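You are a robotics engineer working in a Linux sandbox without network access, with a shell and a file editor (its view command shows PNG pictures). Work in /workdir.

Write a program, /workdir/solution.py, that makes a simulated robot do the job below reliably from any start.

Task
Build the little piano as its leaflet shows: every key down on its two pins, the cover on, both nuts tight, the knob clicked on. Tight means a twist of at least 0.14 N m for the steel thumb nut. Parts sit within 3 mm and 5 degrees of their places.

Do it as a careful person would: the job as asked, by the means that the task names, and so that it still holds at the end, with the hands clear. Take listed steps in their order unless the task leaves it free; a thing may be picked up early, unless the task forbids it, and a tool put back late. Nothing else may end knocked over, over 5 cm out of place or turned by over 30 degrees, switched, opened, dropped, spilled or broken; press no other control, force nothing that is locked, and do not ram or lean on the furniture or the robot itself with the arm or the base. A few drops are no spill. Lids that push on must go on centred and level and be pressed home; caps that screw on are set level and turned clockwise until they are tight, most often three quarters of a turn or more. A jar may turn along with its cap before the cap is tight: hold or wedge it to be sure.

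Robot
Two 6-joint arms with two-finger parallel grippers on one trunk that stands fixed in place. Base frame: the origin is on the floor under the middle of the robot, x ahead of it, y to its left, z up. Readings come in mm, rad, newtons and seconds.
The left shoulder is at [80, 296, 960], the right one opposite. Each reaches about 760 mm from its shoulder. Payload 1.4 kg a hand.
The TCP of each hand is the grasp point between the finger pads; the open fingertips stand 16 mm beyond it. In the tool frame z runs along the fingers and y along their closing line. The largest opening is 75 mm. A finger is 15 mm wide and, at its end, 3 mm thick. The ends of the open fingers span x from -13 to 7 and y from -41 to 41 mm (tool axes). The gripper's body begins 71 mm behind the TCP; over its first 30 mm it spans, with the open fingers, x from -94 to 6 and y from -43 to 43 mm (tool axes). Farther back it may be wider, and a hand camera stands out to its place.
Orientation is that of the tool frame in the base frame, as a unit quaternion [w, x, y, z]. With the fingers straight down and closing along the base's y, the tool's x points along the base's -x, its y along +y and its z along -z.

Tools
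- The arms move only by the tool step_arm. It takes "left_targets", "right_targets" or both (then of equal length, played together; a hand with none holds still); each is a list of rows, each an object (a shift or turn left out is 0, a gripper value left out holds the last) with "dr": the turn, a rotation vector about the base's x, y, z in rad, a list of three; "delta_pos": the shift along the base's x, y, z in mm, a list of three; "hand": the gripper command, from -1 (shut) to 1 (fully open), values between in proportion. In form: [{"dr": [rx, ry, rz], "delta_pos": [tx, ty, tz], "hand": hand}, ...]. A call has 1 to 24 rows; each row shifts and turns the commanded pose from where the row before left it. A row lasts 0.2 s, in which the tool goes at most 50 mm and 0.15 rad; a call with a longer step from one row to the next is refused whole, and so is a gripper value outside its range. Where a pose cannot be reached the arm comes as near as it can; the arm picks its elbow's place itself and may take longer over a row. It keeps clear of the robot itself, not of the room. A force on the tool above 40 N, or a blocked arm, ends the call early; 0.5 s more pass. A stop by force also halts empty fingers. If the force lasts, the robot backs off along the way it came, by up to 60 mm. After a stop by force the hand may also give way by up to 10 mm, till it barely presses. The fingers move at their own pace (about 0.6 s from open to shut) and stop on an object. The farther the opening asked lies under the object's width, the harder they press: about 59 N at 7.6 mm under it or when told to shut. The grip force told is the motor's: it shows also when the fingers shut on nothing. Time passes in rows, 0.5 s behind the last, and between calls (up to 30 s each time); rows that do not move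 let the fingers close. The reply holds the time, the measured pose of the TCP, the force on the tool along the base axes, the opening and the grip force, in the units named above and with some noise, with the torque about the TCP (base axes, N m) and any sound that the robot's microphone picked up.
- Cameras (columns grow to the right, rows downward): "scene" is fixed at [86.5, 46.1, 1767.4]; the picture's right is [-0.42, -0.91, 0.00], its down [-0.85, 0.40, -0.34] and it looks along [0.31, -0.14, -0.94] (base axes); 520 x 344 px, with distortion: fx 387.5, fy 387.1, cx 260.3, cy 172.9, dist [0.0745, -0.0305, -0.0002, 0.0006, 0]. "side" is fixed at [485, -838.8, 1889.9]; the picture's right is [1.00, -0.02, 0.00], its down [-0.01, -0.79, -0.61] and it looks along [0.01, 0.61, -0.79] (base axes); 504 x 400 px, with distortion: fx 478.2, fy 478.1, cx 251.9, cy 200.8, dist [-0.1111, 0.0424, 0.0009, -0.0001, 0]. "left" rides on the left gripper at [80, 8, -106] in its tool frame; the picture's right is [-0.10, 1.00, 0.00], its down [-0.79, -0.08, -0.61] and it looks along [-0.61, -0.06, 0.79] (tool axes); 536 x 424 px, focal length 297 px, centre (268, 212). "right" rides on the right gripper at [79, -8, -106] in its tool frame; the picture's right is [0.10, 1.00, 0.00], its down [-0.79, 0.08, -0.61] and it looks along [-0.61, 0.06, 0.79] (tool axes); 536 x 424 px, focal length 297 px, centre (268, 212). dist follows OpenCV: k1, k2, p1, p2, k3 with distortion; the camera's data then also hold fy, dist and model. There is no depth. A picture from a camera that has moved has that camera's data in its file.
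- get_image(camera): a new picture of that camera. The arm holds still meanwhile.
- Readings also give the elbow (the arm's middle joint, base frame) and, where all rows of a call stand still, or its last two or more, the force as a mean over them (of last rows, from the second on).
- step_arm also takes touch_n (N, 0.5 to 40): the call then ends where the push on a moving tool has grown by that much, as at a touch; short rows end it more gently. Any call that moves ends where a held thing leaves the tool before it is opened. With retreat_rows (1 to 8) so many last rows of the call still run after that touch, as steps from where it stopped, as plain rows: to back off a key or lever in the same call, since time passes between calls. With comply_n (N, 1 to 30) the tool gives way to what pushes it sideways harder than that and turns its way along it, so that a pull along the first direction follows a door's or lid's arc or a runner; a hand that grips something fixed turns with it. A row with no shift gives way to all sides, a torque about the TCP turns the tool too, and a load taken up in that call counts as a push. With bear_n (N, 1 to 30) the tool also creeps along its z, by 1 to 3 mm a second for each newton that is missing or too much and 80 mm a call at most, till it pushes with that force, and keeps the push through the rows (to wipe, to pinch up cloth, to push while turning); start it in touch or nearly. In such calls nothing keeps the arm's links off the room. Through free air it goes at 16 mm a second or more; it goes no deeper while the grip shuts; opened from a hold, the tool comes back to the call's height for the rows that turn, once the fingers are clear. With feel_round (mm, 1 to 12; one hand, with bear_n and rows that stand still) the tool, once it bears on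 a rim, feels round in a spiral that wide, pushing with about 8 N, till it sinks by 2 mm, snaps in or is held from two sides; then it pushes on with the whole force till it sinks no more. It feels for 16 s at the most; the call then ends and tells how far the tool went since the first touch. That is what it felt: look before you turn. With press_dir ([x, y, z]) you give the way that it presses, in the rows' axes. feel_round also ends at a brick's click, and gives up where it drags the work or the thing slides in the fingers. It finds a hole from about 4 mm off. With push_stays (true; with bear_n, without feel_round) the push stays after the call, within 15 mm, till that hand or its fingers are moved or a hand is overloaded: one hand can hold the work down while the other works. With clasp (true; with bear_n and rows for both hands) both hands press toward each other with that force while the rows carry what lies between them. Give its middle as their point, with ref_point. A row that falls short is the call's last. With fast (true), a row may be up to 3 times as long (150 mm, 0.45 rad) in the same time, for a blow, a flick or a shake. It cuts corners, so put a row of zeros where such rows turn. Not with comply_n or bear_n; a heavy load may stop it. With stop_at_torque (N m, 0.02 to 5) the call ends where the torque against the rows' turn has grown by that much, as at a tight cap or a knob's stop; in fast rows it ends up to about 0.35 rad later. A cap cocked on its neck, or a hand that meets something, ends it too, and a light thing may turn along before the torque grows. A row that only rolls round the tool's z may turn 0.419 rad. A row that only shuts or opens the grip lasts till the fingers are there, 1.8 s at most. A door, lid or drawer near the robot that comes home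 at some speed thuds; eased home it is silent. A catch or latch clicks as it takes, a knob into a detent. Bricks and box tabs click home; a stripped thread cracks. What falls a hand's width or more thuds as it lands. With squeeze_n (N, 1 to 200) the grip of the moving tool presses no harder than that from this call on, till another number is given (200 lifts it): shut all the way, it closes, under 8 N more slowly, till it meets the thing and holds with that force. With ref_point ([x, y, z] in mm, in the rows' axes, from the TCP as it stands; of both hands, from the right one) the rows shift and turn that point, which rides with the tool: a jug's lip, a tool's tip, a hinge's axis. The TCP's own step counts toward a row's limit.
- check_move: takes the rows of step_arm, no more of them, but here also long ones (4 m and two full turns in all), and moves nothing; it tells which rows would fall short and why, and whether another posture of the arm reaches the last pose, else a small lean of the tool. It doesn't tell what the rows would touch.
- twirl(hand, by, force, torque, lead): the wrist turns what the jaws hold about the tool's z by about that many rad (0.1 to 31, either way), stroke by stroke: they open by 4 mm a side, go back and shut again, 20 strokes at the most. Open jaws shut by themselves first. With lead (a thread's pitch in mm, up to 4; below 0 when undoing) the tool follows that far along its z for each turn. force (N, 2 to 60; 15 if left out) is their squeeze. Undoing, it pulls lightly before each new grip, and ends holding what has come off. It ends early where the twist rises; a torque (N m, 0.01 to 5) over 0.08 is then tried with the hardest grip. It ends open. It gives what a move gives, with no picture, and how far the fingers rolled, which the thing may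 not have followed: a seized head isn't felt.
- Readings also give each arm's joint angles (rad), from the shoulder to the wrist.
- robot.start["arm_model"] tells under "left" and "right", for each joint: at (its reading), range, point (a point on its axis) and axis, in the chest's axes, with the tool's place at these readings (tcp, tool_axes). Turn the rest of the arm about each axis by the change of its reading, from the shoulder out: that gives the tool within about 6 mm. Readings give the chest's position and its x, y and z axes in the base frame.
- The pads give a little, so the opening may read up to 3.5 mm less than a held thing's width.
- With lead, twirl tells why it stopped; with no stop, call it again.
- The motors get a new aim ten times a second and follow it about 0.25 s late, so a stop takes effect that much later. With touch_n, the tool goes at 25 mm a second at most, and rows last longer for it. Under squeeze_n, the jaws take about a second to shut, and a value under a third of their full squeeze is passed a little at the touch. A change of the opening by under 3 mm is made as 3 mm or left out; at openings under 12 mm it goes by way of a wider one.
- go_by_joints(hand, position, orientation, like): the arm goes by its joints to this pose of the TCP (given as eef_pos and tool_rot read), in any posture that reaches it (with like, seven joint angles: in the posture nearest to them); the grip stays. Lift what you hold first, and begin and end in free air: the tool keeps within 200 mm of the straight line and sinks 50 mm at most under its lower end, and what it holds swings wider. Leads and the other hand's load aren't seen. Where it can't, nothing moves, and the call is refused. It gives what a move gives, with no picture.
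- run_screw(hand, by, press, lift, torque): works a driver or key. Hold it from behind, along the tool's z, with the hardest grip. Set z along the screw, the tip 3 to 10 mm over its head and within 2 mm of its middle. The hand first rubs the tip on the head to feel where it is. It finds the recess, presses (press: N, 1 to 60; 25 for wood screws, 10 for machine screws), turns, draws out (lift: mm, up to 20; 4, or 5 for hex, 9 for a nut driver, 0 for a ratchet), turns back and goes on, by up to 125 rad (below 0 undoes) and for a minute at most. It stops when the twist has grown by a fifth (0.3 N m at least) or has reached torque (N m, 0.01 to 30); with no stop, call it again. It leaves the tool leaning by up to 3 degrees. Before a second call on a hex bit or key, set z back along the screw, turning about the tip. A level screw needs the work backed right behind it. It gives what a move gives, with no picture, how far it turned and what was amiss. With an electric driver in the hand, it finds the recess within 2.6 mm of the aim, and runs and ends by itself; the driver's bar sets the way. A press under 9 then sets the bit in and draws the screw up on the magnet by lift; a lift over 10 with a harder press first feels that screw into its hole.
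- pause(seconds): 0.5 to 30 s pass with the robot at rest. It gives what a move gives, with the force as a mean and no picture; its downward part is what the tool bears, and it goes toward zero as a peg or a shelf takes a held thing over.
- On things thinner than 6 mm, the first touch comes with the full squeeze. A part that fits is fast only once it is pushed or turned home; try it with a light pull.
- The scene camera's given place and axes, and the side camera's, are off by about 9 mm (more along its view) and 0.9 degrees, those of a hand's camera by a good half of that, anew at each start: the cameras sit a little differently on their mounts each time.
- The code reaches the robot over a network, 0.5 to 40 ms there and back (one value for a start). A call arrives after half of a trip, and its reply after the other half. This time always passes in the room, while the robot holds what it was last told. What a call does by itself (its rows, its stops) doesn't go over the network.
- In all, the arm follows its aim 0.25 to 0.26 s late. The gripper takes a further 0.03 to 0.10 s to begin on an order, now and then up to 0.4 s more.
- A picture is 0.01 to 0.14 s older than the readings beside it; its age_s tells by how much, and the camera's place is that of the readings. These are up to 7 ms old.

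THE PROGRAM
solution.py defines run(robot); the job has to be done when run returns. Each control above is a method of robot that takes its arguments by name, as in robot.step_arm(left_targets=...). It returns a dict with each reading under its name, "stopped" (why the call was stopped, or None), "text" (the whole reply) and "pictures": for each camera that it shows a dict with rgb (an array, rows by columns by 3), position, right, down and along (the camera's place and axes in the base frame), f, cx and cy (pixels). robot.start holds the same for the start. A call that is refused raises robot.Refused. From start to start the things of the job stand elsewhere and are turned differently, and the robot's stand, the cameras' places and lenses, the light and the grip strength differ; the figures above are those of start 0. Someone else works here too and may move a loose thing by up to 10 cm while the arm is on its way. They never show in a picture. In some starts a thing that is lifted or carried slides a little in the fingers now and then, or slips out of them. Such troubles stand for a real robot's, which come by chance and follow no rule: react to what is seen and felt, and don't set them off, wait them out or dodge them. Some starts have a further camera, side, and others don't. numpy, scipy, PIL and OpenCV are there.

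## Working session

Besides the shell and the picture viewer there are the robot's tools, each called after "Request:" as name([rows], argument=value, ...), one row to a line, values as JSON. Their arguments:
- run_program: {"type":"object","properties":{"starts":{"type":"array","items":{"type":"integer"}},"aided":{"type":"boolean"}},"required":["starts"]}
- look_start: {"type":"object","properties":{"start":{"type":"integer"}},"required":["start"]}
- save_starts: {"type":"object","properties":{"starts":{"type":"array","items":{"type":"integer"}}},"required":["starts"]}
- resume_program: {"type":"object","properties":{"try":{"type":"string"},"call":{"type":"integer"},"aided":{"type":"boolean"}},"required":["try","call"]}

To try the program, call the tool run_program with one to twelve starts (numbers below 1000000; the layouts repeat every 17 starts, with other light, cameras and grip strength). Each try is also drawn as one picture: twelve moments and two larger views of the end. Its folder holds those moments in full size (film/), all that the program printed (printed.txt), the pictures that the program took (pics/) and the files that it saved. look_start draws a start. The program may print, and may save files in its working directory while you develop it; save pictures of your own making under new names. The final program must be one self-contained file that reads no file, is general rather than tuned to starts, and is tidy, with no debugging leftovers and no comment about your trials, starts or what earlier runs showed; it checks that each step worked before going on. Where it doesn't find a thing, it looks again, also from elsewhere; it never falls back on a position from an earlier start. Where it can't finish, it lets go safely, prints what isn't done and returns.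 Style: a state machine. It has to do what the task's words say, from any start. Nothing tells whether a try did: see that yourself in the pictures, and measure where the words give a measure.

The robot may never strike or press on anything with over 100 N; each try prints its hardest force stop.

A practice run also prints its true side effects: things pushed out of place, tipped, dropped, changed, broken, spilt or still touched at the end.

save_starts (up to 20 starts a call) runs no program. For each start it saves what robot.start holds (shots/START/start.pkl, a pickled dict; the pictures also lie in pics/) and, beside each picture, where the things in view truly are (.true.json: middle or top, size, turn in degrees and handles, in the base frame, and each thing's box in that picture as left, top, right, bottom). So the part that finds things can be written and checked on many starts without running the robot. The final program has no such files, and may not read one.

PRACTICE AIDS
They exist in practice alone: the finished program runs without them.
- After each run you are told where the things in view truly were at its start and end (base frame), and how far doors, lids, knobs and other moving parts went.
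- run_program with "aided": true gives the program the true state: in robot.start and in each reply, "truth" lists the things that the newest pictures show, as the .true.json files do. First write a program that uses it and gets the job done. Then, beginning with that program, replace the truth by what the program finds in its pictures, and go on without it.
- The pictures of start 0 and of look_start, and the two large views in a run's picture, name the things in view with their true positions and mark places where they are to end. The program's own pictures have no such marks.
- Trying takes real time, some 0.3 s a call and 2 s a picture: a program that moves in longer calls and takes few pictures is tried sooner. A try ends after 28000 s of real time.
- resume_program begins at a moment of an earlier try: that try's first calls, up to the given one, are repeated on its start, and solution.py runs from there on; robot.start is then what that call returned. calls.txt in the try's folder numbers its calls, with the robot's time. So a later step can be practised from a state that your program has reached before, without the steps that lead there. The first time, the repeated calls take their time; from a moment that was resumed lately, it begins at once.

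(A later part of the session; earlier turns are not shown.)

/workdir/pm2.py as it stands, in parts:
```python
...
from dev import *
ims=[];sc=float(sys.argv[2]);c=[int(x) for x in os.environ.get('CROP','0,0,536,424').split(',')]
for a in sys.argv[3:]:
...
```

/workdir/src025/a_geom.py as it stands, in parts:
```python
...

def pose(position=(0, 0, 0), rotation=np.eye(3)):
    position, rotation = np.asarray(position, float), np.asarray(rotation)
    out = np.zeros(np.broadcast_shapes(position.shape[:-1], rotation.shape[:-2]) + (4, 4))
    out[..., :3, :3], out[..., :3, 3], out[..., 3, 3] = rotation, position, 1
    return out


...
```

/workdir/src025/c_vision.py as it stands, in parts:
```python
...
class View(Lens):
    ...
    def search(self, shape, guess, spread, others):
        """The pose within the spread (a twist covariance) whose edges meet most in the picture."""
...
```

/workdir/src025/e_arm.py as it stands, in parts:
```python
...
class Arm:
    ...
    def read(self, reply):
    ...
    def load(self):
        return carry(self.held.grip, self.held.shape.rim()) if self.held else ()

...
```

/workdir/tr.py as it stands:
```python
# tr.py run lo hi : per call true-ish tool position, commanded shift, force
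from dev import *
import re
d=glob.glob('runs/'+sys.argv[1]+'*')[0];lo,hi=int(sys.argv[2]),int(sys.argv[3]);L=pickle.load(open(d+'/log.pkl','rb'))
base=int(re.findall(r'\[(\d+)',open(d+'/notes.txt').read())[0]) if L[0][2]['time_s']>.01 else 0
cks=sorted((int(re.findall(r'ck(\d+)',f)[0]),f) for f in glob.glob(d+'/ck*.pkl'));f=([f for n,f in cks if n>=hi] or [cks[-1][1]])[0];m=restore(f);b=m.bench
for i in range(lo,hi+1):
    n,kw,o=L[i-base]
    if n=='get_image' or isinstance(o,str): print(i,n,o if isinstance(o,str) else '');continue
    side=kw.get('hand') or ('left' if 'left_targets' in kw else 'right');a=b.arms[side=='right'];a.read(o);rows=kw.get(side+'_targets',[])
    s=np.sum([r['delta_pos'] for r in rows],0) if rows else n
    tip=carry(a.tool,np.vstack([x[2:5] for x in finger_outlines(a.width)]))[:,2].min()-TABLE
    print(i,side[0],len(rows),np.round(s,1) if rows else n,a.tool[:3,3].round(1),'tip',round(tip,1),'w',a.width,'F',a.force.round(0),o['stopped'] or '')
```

View /workdir/runs/025_start93/film.png

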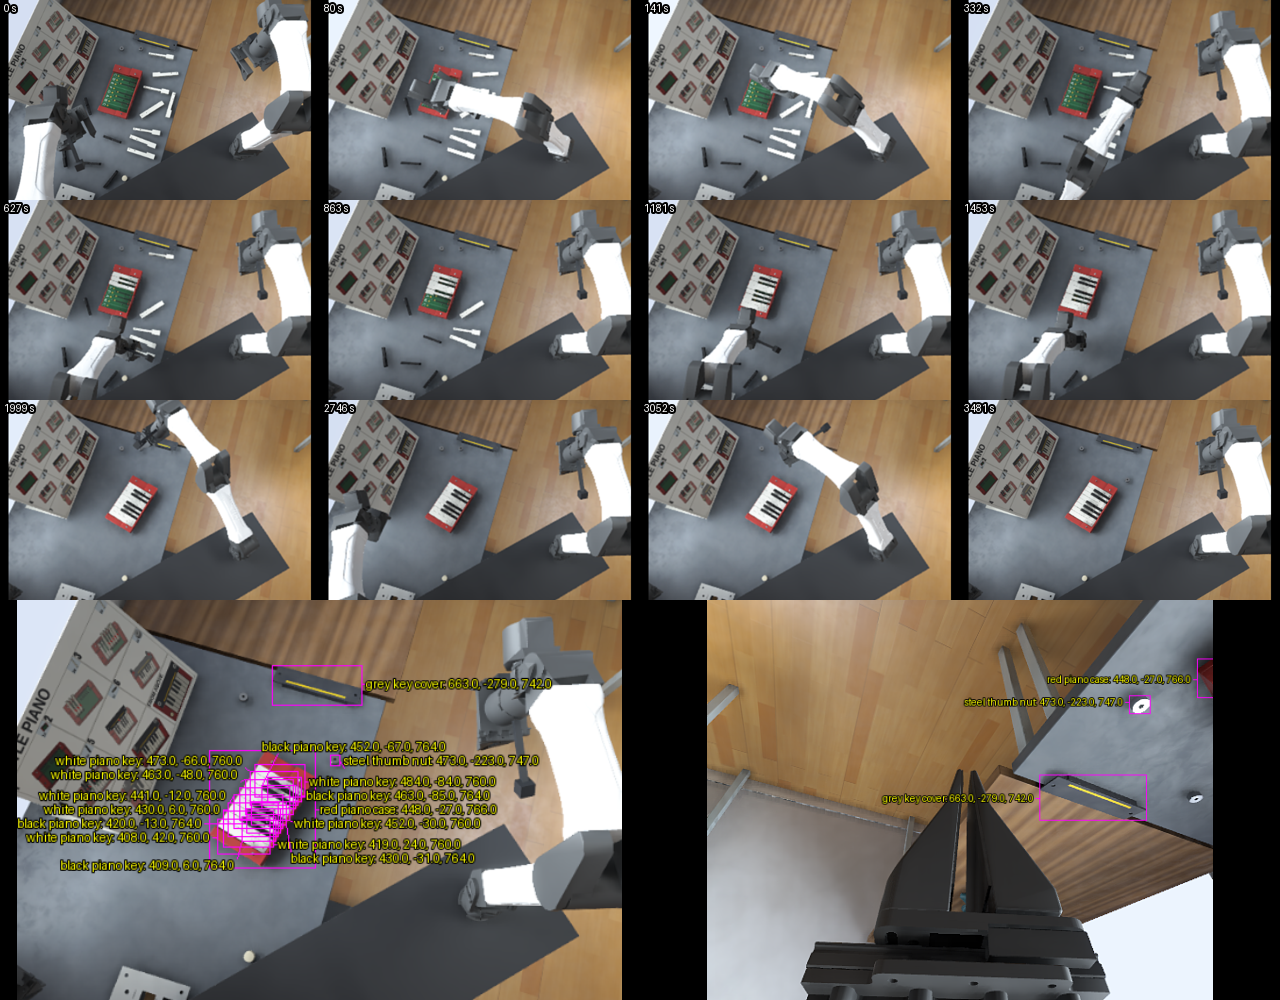

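View /workdir/runs/025_start94/film.png

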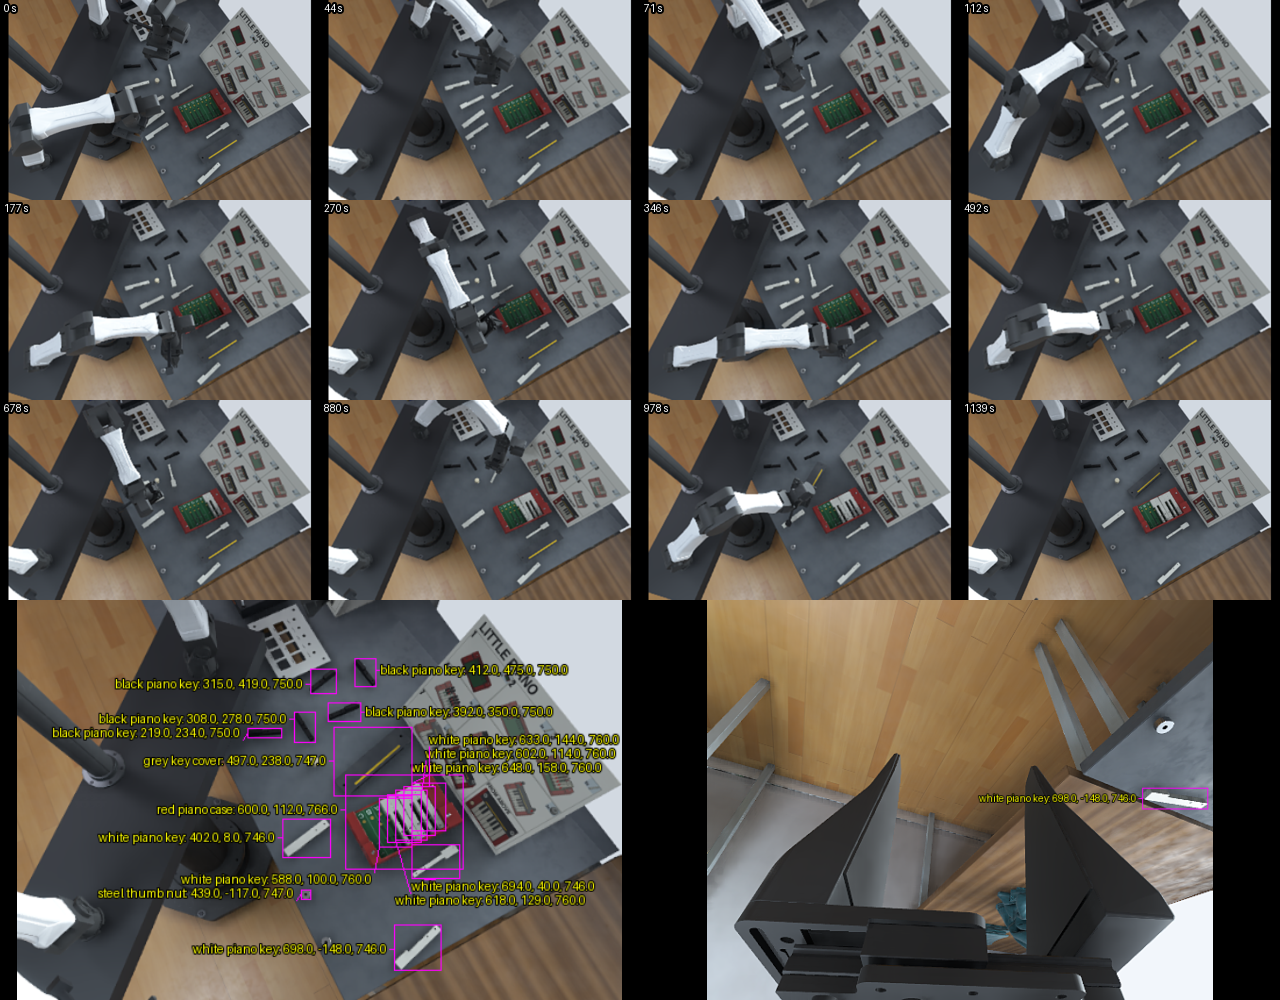

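View /workdir/runs/025_start99/film.png

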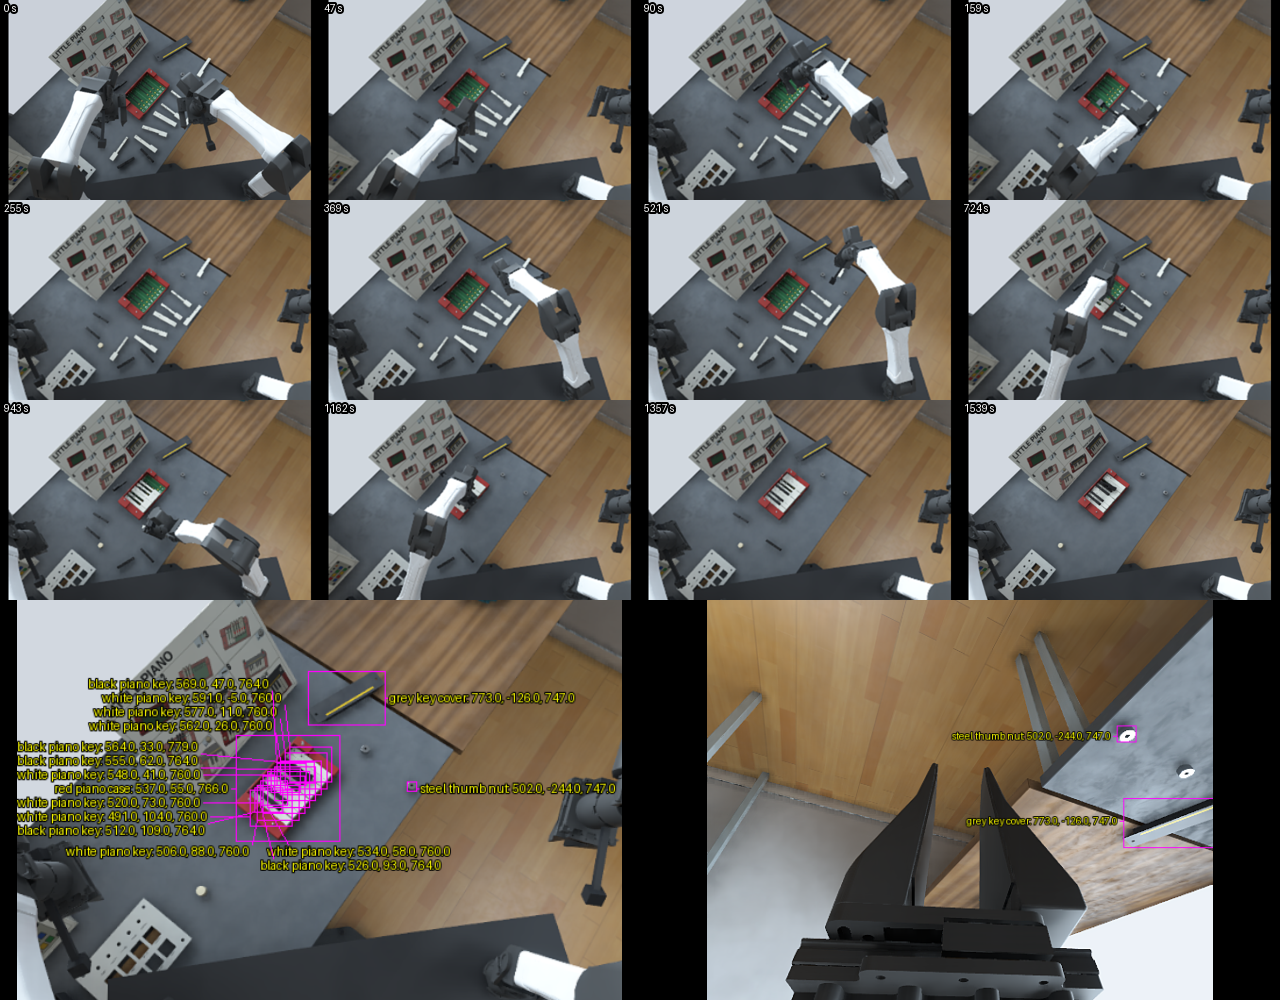

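```bash
cd /workdir && ls runs/025_start94/pics | tail -4; cat > pf.py <<'E'
# pf.py cols scale RUN:lo-hi[:n]  pictures of a final-build run (numbered by picture)
import sys,glob,os,json,cv2,numpy as np,re
def mont(ims,c):
    while len(ims)%c: ims.append(np.zeros_like(ims[0]))
    return np.vstack([np.hstack(ims[i:i+c]) for i in range(0,len(ims),c)])
ims=[];sc=float(sys.argv[2]);c=[int(x) for x in os.environ.get('CROP','0,0,536,424').split(',')]
for a in sys.argv[3:]:
    p=a.split(':');lo,hi=map(int,p[1].split('-'))
    F=[(int(os.path.basename(f).split('_')[0]),f) for f in glob.glob(f'runs/{p[0]}/pics/*.png') if 'left' in f or 'right' in f];F=sorted(x for x in F if lo<=x[0]<=hi)
    if len(p)>2: F=[F[j] for j in np.linspace(0,len(F)-1,int(p[2])).astype(int)]
    for i,f in F:
        im=cv2.rotate((255*(cv2.imread(f)/255)**.75).astype(np.uint8),cv2.ROTATE_180)[c[1]:c[3],c[0]:c[2]];im=cv2.resize(im,None,fx=sc,fy=sc,interpolation=cv2.INTER_AREA if sc<1 else cv2.INTER_CUBIC)
        j=json.load(open(f[:-3]+'json'));cv2.putText(im,f'{i}{f.split("_")[-1][0]} '+' '.join('%.0f'%v for v in j['position']),(3,14),0,.45,(0,255,255),1);ims.append(im)
cv2.imwrite('v/a.png',mont(ims,int(sys.argv[1])))
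E
for s in 93 94 99; do ls runs/025_start$s/pics | sort -n | tail -1; grep -c get_image runs/025_start$s/calls.txt; done; tail -150 runs/025_start94/calls.txt | awk '{printf "%s:%s:%s ", $1,$2,substr($4,1,1)}'
```

```text
689_right.json
689_right.png
696_right.json
696_right.png
1805_left.png
354
696_right.png
113
977_right.png
155
506:956.0:s 507:957.6:s 508:959.5:s 509:961.1:s 510:961.1:g 511:966.6:s 512:966.6:g 513:968.0:s 514:968.9:s 515:969.9:s 516:970.8:s 517:971.8:s 518:972.7:s 519:973.6:s 520:974.6:s 521:978.0:s 522:978.0:g 523:979.3:s 524:980.2:s 525:981.1:s 526:982.1:s 527:983.0:s 528:984.0:s 529:984.9:s 530:985.9:s 531:990.1:s 532:990.1:g 533:991.5:s 534:992.4:s 535:993.4:s 536:994.3:s 537:995.2:s 538:996.2:s 539:997.2:s 540:998.2:s 541:999.1:s 542:1002.2:s 543:1002.2:g 544:1003.5:s 545:1004.4:s 546:1005.4:s 547:1006.3:s 548:1007.3:s 549:1008.2:s 550:1009.1:s 551:1010.1:s 552:1011.0:s 553:1014.3:s 554:1014.3:g 555:1015.7:s 556:1016.6:s 557:1017.6:s 558:1018.5:s 559:1019.5:s 560:1020.4:s 561:1021.4:s 562:1022.3:s 563:1023.2:s 564:1026.3:s 565:1026.3:g 566:1027.6:s 567:1028.6:s 568:1029.5:s 569:1030.5:s 570:1031.4:s 571:1032.4:s 572:1033.3:s 573:1034.2:s 574:1035.2:s 575:1036.1:s 576:1039.2:s 577:1039.2:g 578:1040.5:s 579:1041.4:s 580:1042.3:s 581:1043.3:s 582:1044.2:s 583:1045.2:s 584:1046.1:s 585:1047.1:s 586:1048.0:s 587:1048.9:s 588:1052.6:s 589:1052.6:g 590:1053.8:s 591:1054.7:s 592:1055.7:s 593:1056.6:s 594:1057.5:s 595:1058.5:s 596:1059.4:s 597:1060.4:s 598:1063.6:s 599:1063.6:g 600:1064.9:s 601:1065.9:s 602:1066.8:s 603:1067.8:s 604:1068.7:s 605:1069.7:s 606:1070.6:s 607:1071.5:s 608:1072.5:s 609:1075.9:s 610:1075.9:g 611:1077.2:s 612:1078.2:s 613:1079.1:s 614:1080.0:s 615:1084.3:s 616:1084.3:g 617:1085.5:s 618:1086.5:s 619:1087.4:s 620:1088.4:s 621:1089.3:s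 622:1092.7:s 623:1092.8:g 624:1094.0:s 625:1095.0:s 626:1095.9:s 627:1096.9:s 628:1097.8:s 629:1100.9:s 630:1100.9:g 631:1102.1:s 632:1103.1:s 633:1104.0:s 634:1105.1:s 635:1106.0:s 636:1109.4:s 637:1109.5:g 638:1110.7:s 639:1111.7:s 640:1112.6:s 641:1113.6:s 642:1114.5:s 643:1118.1:s 644:1118.1:g 645:1119.4:s 646:1120.3:s 647:1121.3:s 648:1122.2:s 649:1123.2:s 650:1125.3:s 651:1126.5:s 652:1128.8:s 653:1130.5:s 654:1135.9:s 655:1139.0:s 
```

```bash
cd /workdir && python pf.py 4 0.62 025_start94:520-700:16 && cp v/a.png v/b.png && python pf.py 4 0.62 025_start99:860-980:16
```

```text
(no output)
```

View /workdir/v/b.png

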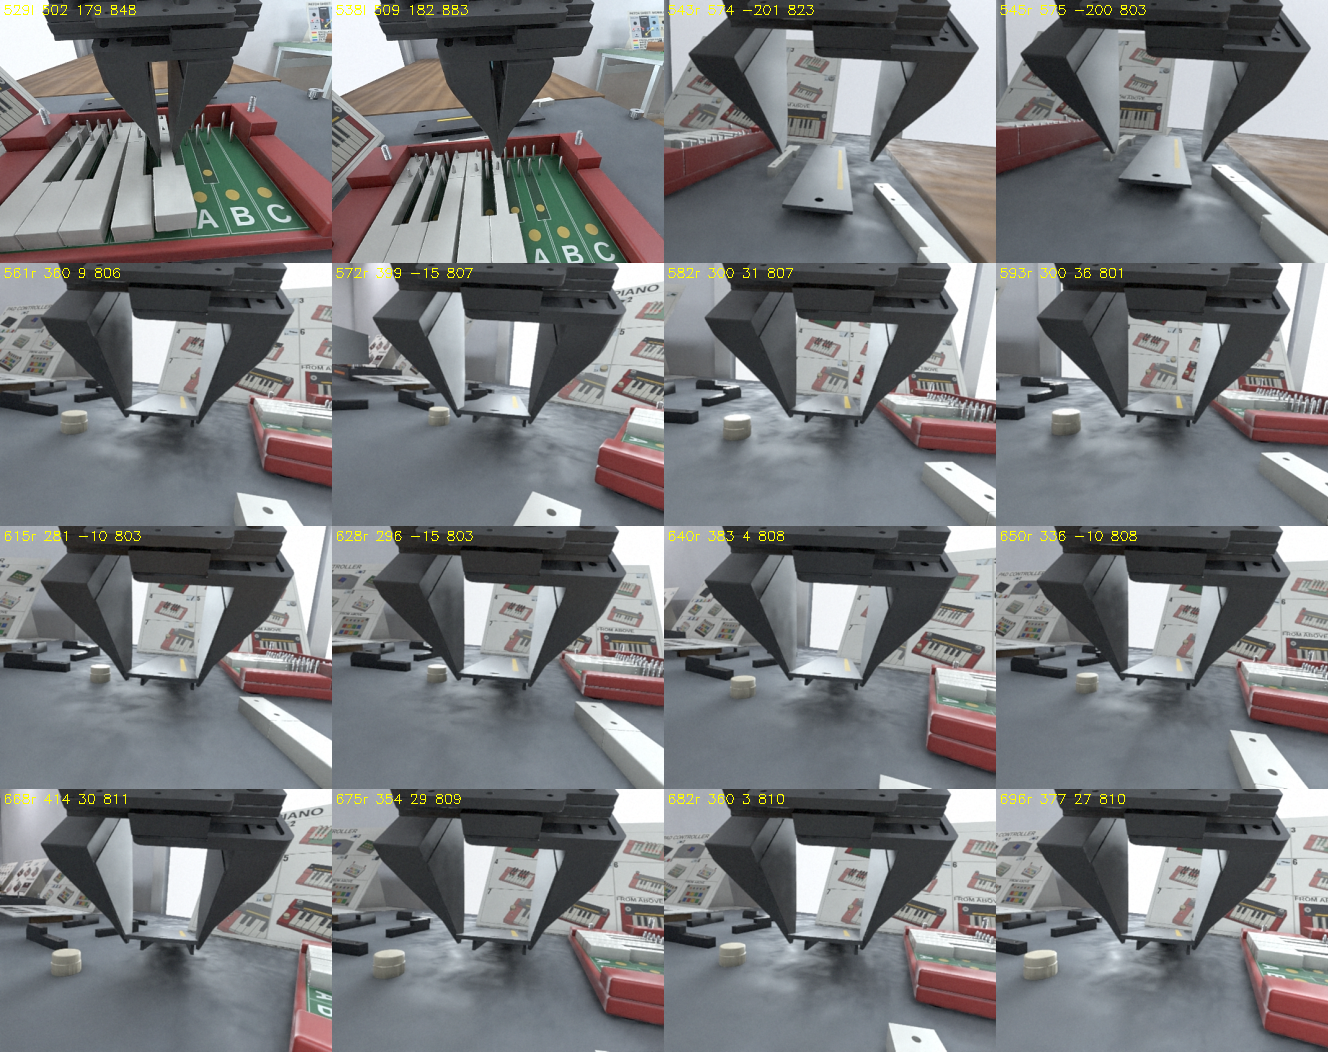

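View /workdir/v/a.png

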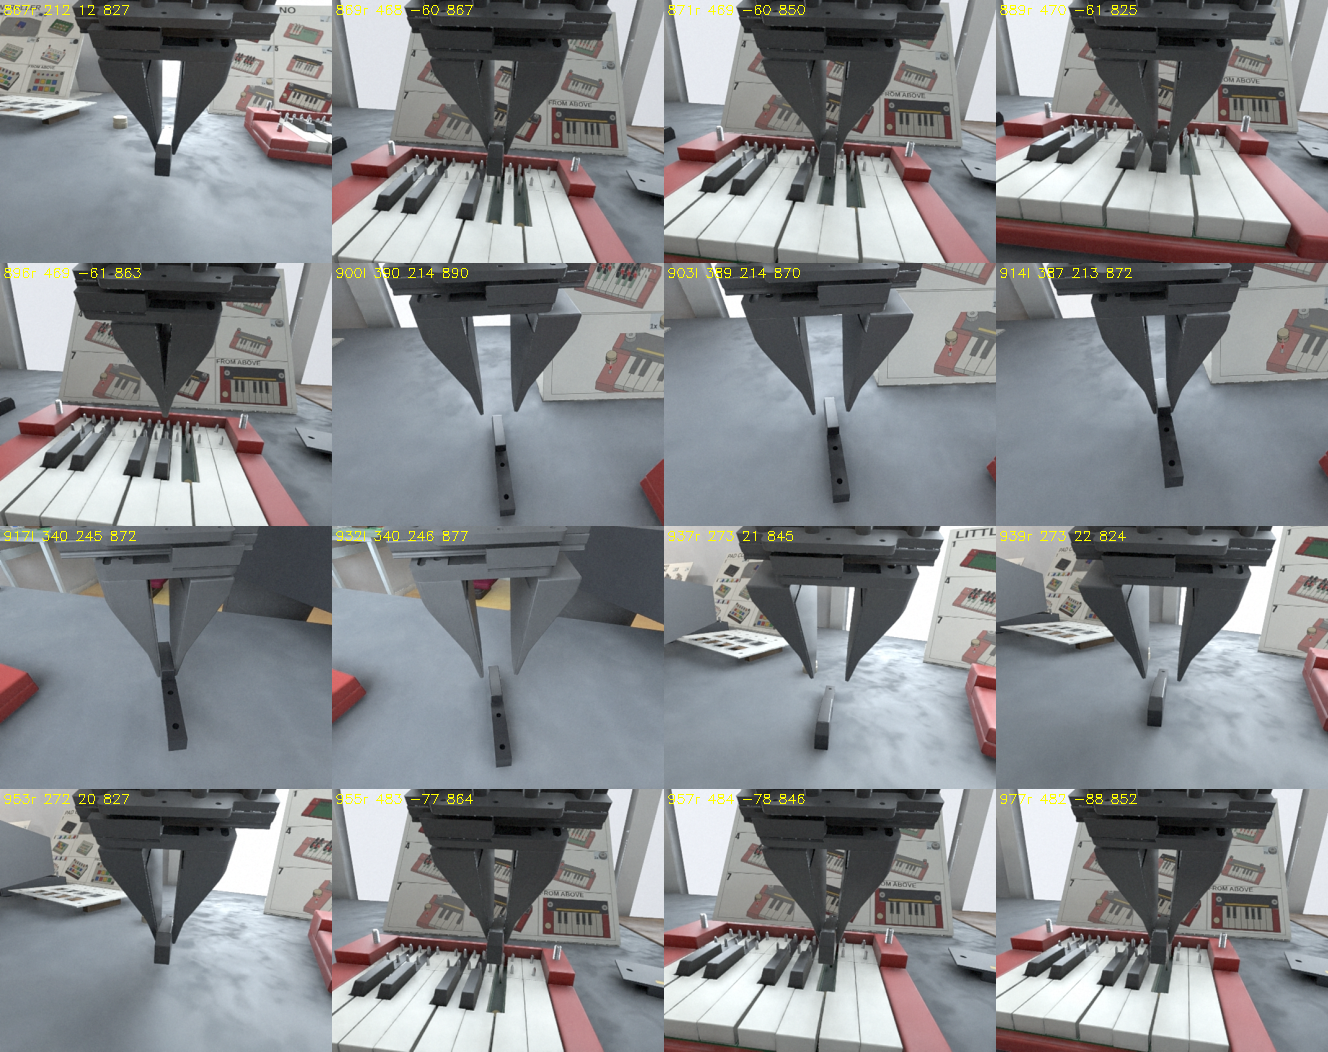

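```bash
cd /workdir && tail -32 runs/025_start99/calls.txt | awk '{printf "%s:%s:%s ", $1,$2,$4}'; echo; ls runs/025_start93/pics | grep png | awk -F_ '$1>1050 && $1<1400' | sort -n | tr '\n' ' ' | sed 's/.png//g; s/_left/l/g; s/_right/r/g'; python tr.py 024_start80 938 952 | cut -c1-150;  python tr.py 024_start85 254 268 | cut -c1-150
```

```text
895:1494.4:step_arm 896:1496.4:step_arm 897:1496.4:get_image 898:1501.5:step_arm 899:1501.5:get_image 900:1503.6:step_arm 901:1503.6:get_image 902:1504.9:step_arm 903:1505.8:step_arm 904:1506.7:step_arm 905:1507.7:step_arm 906:1508.6:step_arm 907:1509.5:step_arm 908:1510.4:step_arm 909:1511.3:step_arm 910:1512.3:step_arm 911:1513.2:step_arm 912:1514.1:step_arm 913:1515.1:step_arm 914:1516.0:step_arm 915:1516.0:get_image 916:1517.2:step_arm 917:1520.2:step_arm 918:1521.7:step_arm 919:1523.4:step_arm 920:1523.5:get_image 921:1525.8:step_arm 922:1526.8:pause 923:1528.0:step_arm 924:1530.3:step_arm 925:1535.7:step_arm 926:1538.8:step_arm 
1051r 1058r 1064l 1066l 1079l 1083l 1096l 1101r 1103r 1118r 1120r 1122r 1139r 1146r 1148r 1150r 1174l 1179r 1182r 1194r 1196r 1198r 1201r 1203r 1206r 1208r 1211r 1213r 1216r 1219r 1221r 1223r 1226r 1231l 1233l 1238r 1240r 1243r 1245r 1247r 1251r 1254r 1256r 1258r 1261r 1263r 1265r 1269r 1272r 1276r 1280r 1285r 1287r 1290r 1292r 1295r 1298r 1303l 1305l 1310r 1315l 1321r 1326l 1329l 1331l 1336r 1341l 1346r 1348r 1351r 1354r 1357r 1359r 1367r 1370r 1372r 1375r 1377r 1382r 1384r 938 get_image 
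939 r 0 pause [ 285.5 -410.   998.3] tip 244.0 w 23.2 F [ 0. -0. -0.] 
940 l 20 [-163.3   11.6  -31.4] [203.4 158.2 797.1] tip 44.0 w 23.9 F [0. 0. 1.] 
941 get_image 
942 l 7 [ -7.9  -1.3 -19. ] [196.  158.9 779.6] tip 26.4 w 23.9 F [0. 0. 1.] 
943 get_image 
944 l 2 [-1.4 -0.7 -4. ] [194.5 158.3 775.9] tip 22.7 w 23.9 F [-1.  2.  1.] 
945 l 2 [-1.3 -0.4 -4. ] [194.5 158.4 772. ] tip 18.8 w 23.9 F [0. 0. 0.] 
946 l 2 [-2.  -0.4 -3.2] [191.9 157.  767.8] tip 14.6 w 23.9 F [-0.  1.  1.] 
947 l 2 [-1.1  0.3 -2.2] [188.9 157.2 765.8] tip 12.6 w 23.9 F [-1.  0.  1.] 
948 l 2 [ 0.3  0.2 -1.7] [189.  157.4 765.7] tip 12.5 w 23.9 F [-2.  1.  2.] 
949 l 2 [ 0.3  0.1 -1.6] [189.1 157.5 765.7] tip 12.5 w 23.9 F [-1.  0.  4.] 
950 l 2 [ 0.2  0.  -1.7] [189.1 157.6 765.6] tip 12.4 w 23.9 F [-2.  0.  6.] 
951 l 2 [ 0.2 -0.  -1.6] [189.2 157.6 765.6] tip 12.3 w 23.9 F [-2.  1.  6.] 
952 l 2 [ 0.2 -0.  -1.6] [189.3 157.6 765.5] tip 12.3 w 23.9 F [-3.  0.  8.] 
254 r 24 [ 361.5  166.2 -188.2] [ 644.4 -250.5  800. ] tip 45.4 w 28.9 F [ 4. -1. -1.] 
255 r 3 [ 0.   0.  -8.2] [ 645.3 -250.3  793.3] tip 38.8 w 28.9 F [ 5. -0.  0.] 
256 get_image 
257 r 6 [  3.1   2.4 -15.6] [ 649.9 -249.1  784.5] tip 30.3 w 28.9 F [-4.  0.  0.] 
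258 get_image 
259 r 2 [-0.4  0.3 -4.1] [ 648.9 -249.5  776.5] tip 22.2 w 28.9 F [ 3. -0. -0.] 
260 r 2 [ 0.2 -0.1 -4.1] [ 647.2 -249.3  770.9] tip 16.5 w 28.9 F [-0.  0. -1.] 
261 r 2 [ 1.  -0.2 -3. ] [ 648.9 -249.5  772.6] tip 18.3 w 28.9 F [-2. -0.  1.] 
262 r 2 [ 0.2 -0.3 -3.4] [ 650.4 -249.4  770.8] tip 16.5 w 28.9 F [-3.  1. -0.] 
263 r 2 [-0.6 -0.3 -2.9] [ 650.  -249.4  764.6] tip 10.3 w 28.9 F [ 4.  0. -1.] 
264 r 2 [-0.4 -0.3 -1.4] [ 648.  -249.6  760.6] tip 6.4 w 28.9 F [ 2. -0. -1.] 
265 r 2 [ 0.7 -0.2 -0.5] [ 649.9 -249.7  763.9] tip 9.5 w 28.9 F [-2.  0. -0.] 
266 r 2 [-0.3 -0.2 -1.4] [ 649.9 -249.4  763.8] tip 9.5 w 28.9 F [-1. -0.  0.] 
267 r 2 [-0.3 -0.3 -1.4] [ 650.2 -249.7  763.8] tip 9.4 w 28.9 F [-1.  0.  0.] 
268 r 2 [-0.5 -0.2 -1.4] [ 651.2 -249.6  764.1] tip 9.7 w 28.9 F [0. 1. 0.] 
```

```bash
cd /workdir && CROP=148,130,388,330 python pf.py 3 1.9 025_start99:953-980 025_start99:889-889 && cp v/a.png v/b.png && python pf.py 4 0.62 025_start93:1174-1250:16
```

```text
(no output)
```

View /workdir/v/b.png

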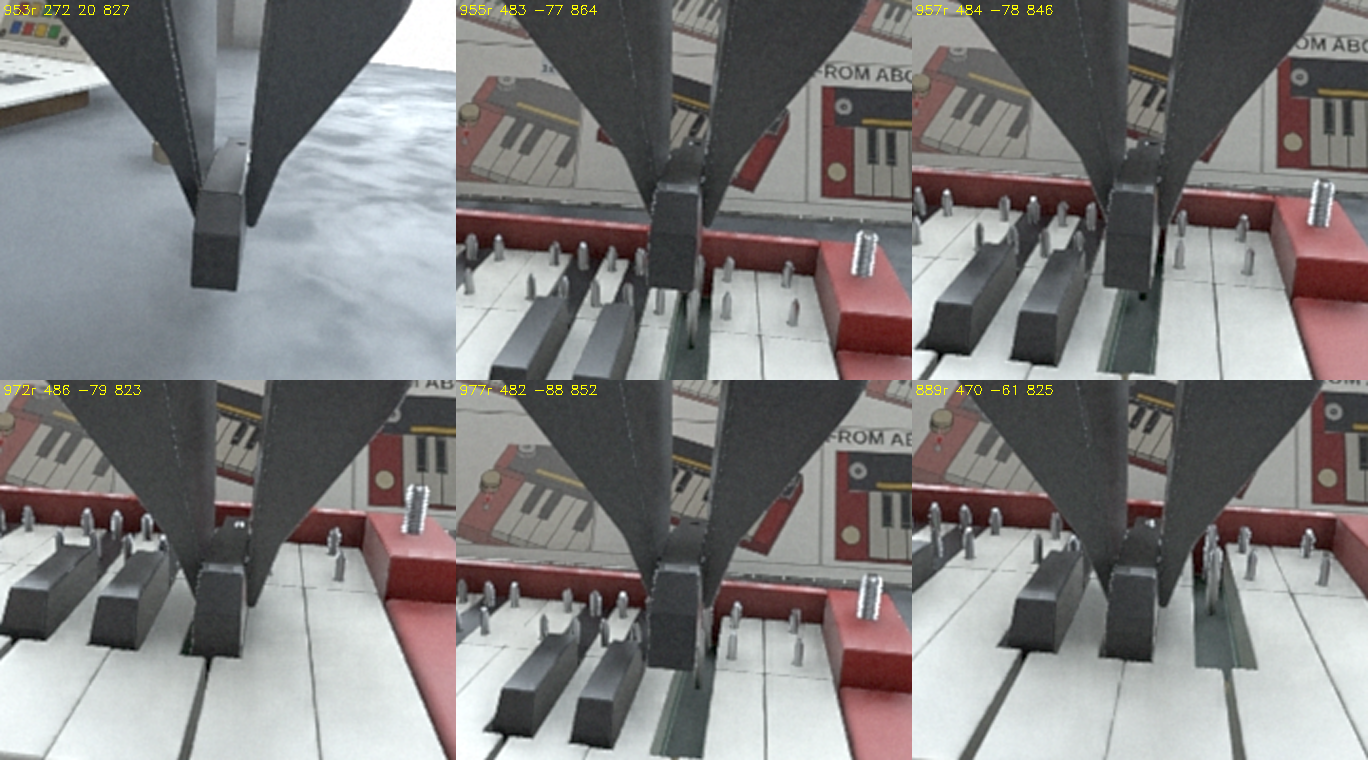

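View /workdir/v/a.png

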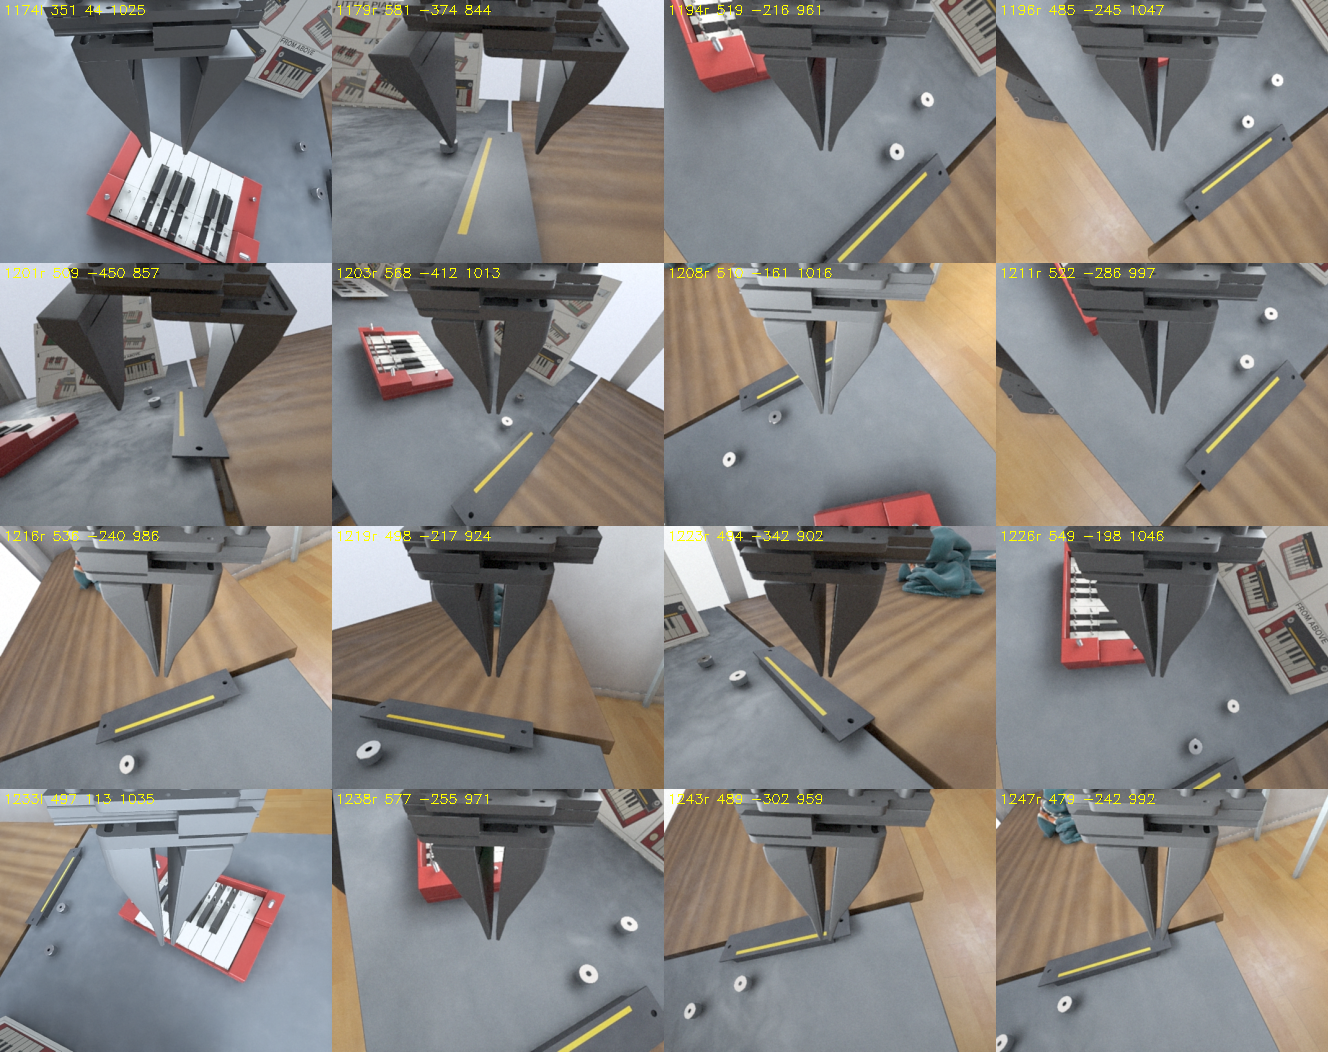

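```bash
cd /workdir && python - <<'E'
import glob,re
for d in sorted(glob.glob('runs/02[124]_start*')):
    try: L=open(d+'/notes.txt').read().split('\n')
    except: continue
    last=''
    for i,l in enumerate(L):
        if re.search('MOUNT|FERRY',l) and 'TROUBLE' not in l: what=l
        if 'held [' in l and 'grasp' not in L[i-1]: print(d[5:],l[:80],'|',what.split('] ',1)[1][:26],what.split()[-1] if 'MOUNT' in what else '','| next:',L[i+1].split('] ',1)[1][:60])
E
python pf.py 2 1.2 025_start93:1179-1182 025_start93:1198-1201; cp v/a.png v/b.png; python - <<'E'
import cv2,glob,numpy as np
F=sorted(glob.glob('/workdir/runs/025_start93/film/*.png'));I=[cv2.imread(f) for f in F];print(I[0].shape)
h,w=I[0].shape[:2];C=[cv2.resize(i[int(.1*h):int(.38*h),int(.36*w):int(.68*w)],(480,280),interpolation=cv2.INTER_CUBIC) for i in (I[0],I[3],I[6],I[7],I[8],I[11])]
cv2.imwrite('/workdir/v/a.png',np.vstack([np.hstack(C[:3]),np.hstack(C[3:])]))
E
```

```text
021_start53 [1168 1670s]    held [-0.   0.1  0.5  0.3  2.7 -0.1] 49.1 case 8 | MOUNT cover [ 490. -444.]  12 | next:   height [ 0.4 -0.2  5.2  0.8  2.7 -0. ] [0.6 9.8] [-2.4 -0.
022_start65 [1309 2635s]    held [  3.    0.9 -10.7   1.   -9.2  -0.6] 49.0 case 9 | MOUNT cover [254. 163.] 19 12 | next:    held = 49.0 case 9
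022_start68 [910 2344s]    held [-0.2 -0.4 -4.7 -5.4  0.9  0. ] 19.5 case 10 | MOUNT top white key [383.  35 | next:   laid
022_start69 [874 2012s]    held [ 0.1 -0.1 -2.7  0.   0.   0. ] 19.6 case 2 | MOUNT nut [ 535. -203.] 14 0 | next:    held = 19.6 case 1
022_start78 [738 1459s]    held [-0.2 -1.3 -3.1 -3.5 -0.1  0.4] 9.5 case 17 | MOUNT black key [453.  47. 35 | next:   lean 1.2 [-0.5  0.5  1.3  1.4  1.   0.6  0.3  0.5]
024_start81 [1146 2190s]    held [-1.3 -0.5 -4.9  0.  -0.   0. ] 19.5 case 2 | FERRY nut [ 586. -138.] 0   | next:   laid
024_start83 [1158 2649s]    held [ 0.3  0.2 -0.4  0.7 -3.  -0. ] 49.0 case 14 | MOUNT cover [368. -73.] 13 12 | next:    held = 49.0 case 14
024_start83 [1285 3056s]    held [-2.   0.5 -1.3 -0.  -0.   0. ] 19.4 case 13 | MOUNT nut [314.  -9.] -2 L 0 | next:    held = 19.4 case 11
024_start90 [997 2056s]    held [ 1.1  0.1 -0.7  0.5 -2.8 -0. ] 49.2 case 8 | MOUNT cover [455.  20.] 3  12 | next:   height [ 1.8  1.2  8.7  1.7 -3.6 -0.5] [ 2.9 14.8] [-4.1  
(400, 640, 3)
```

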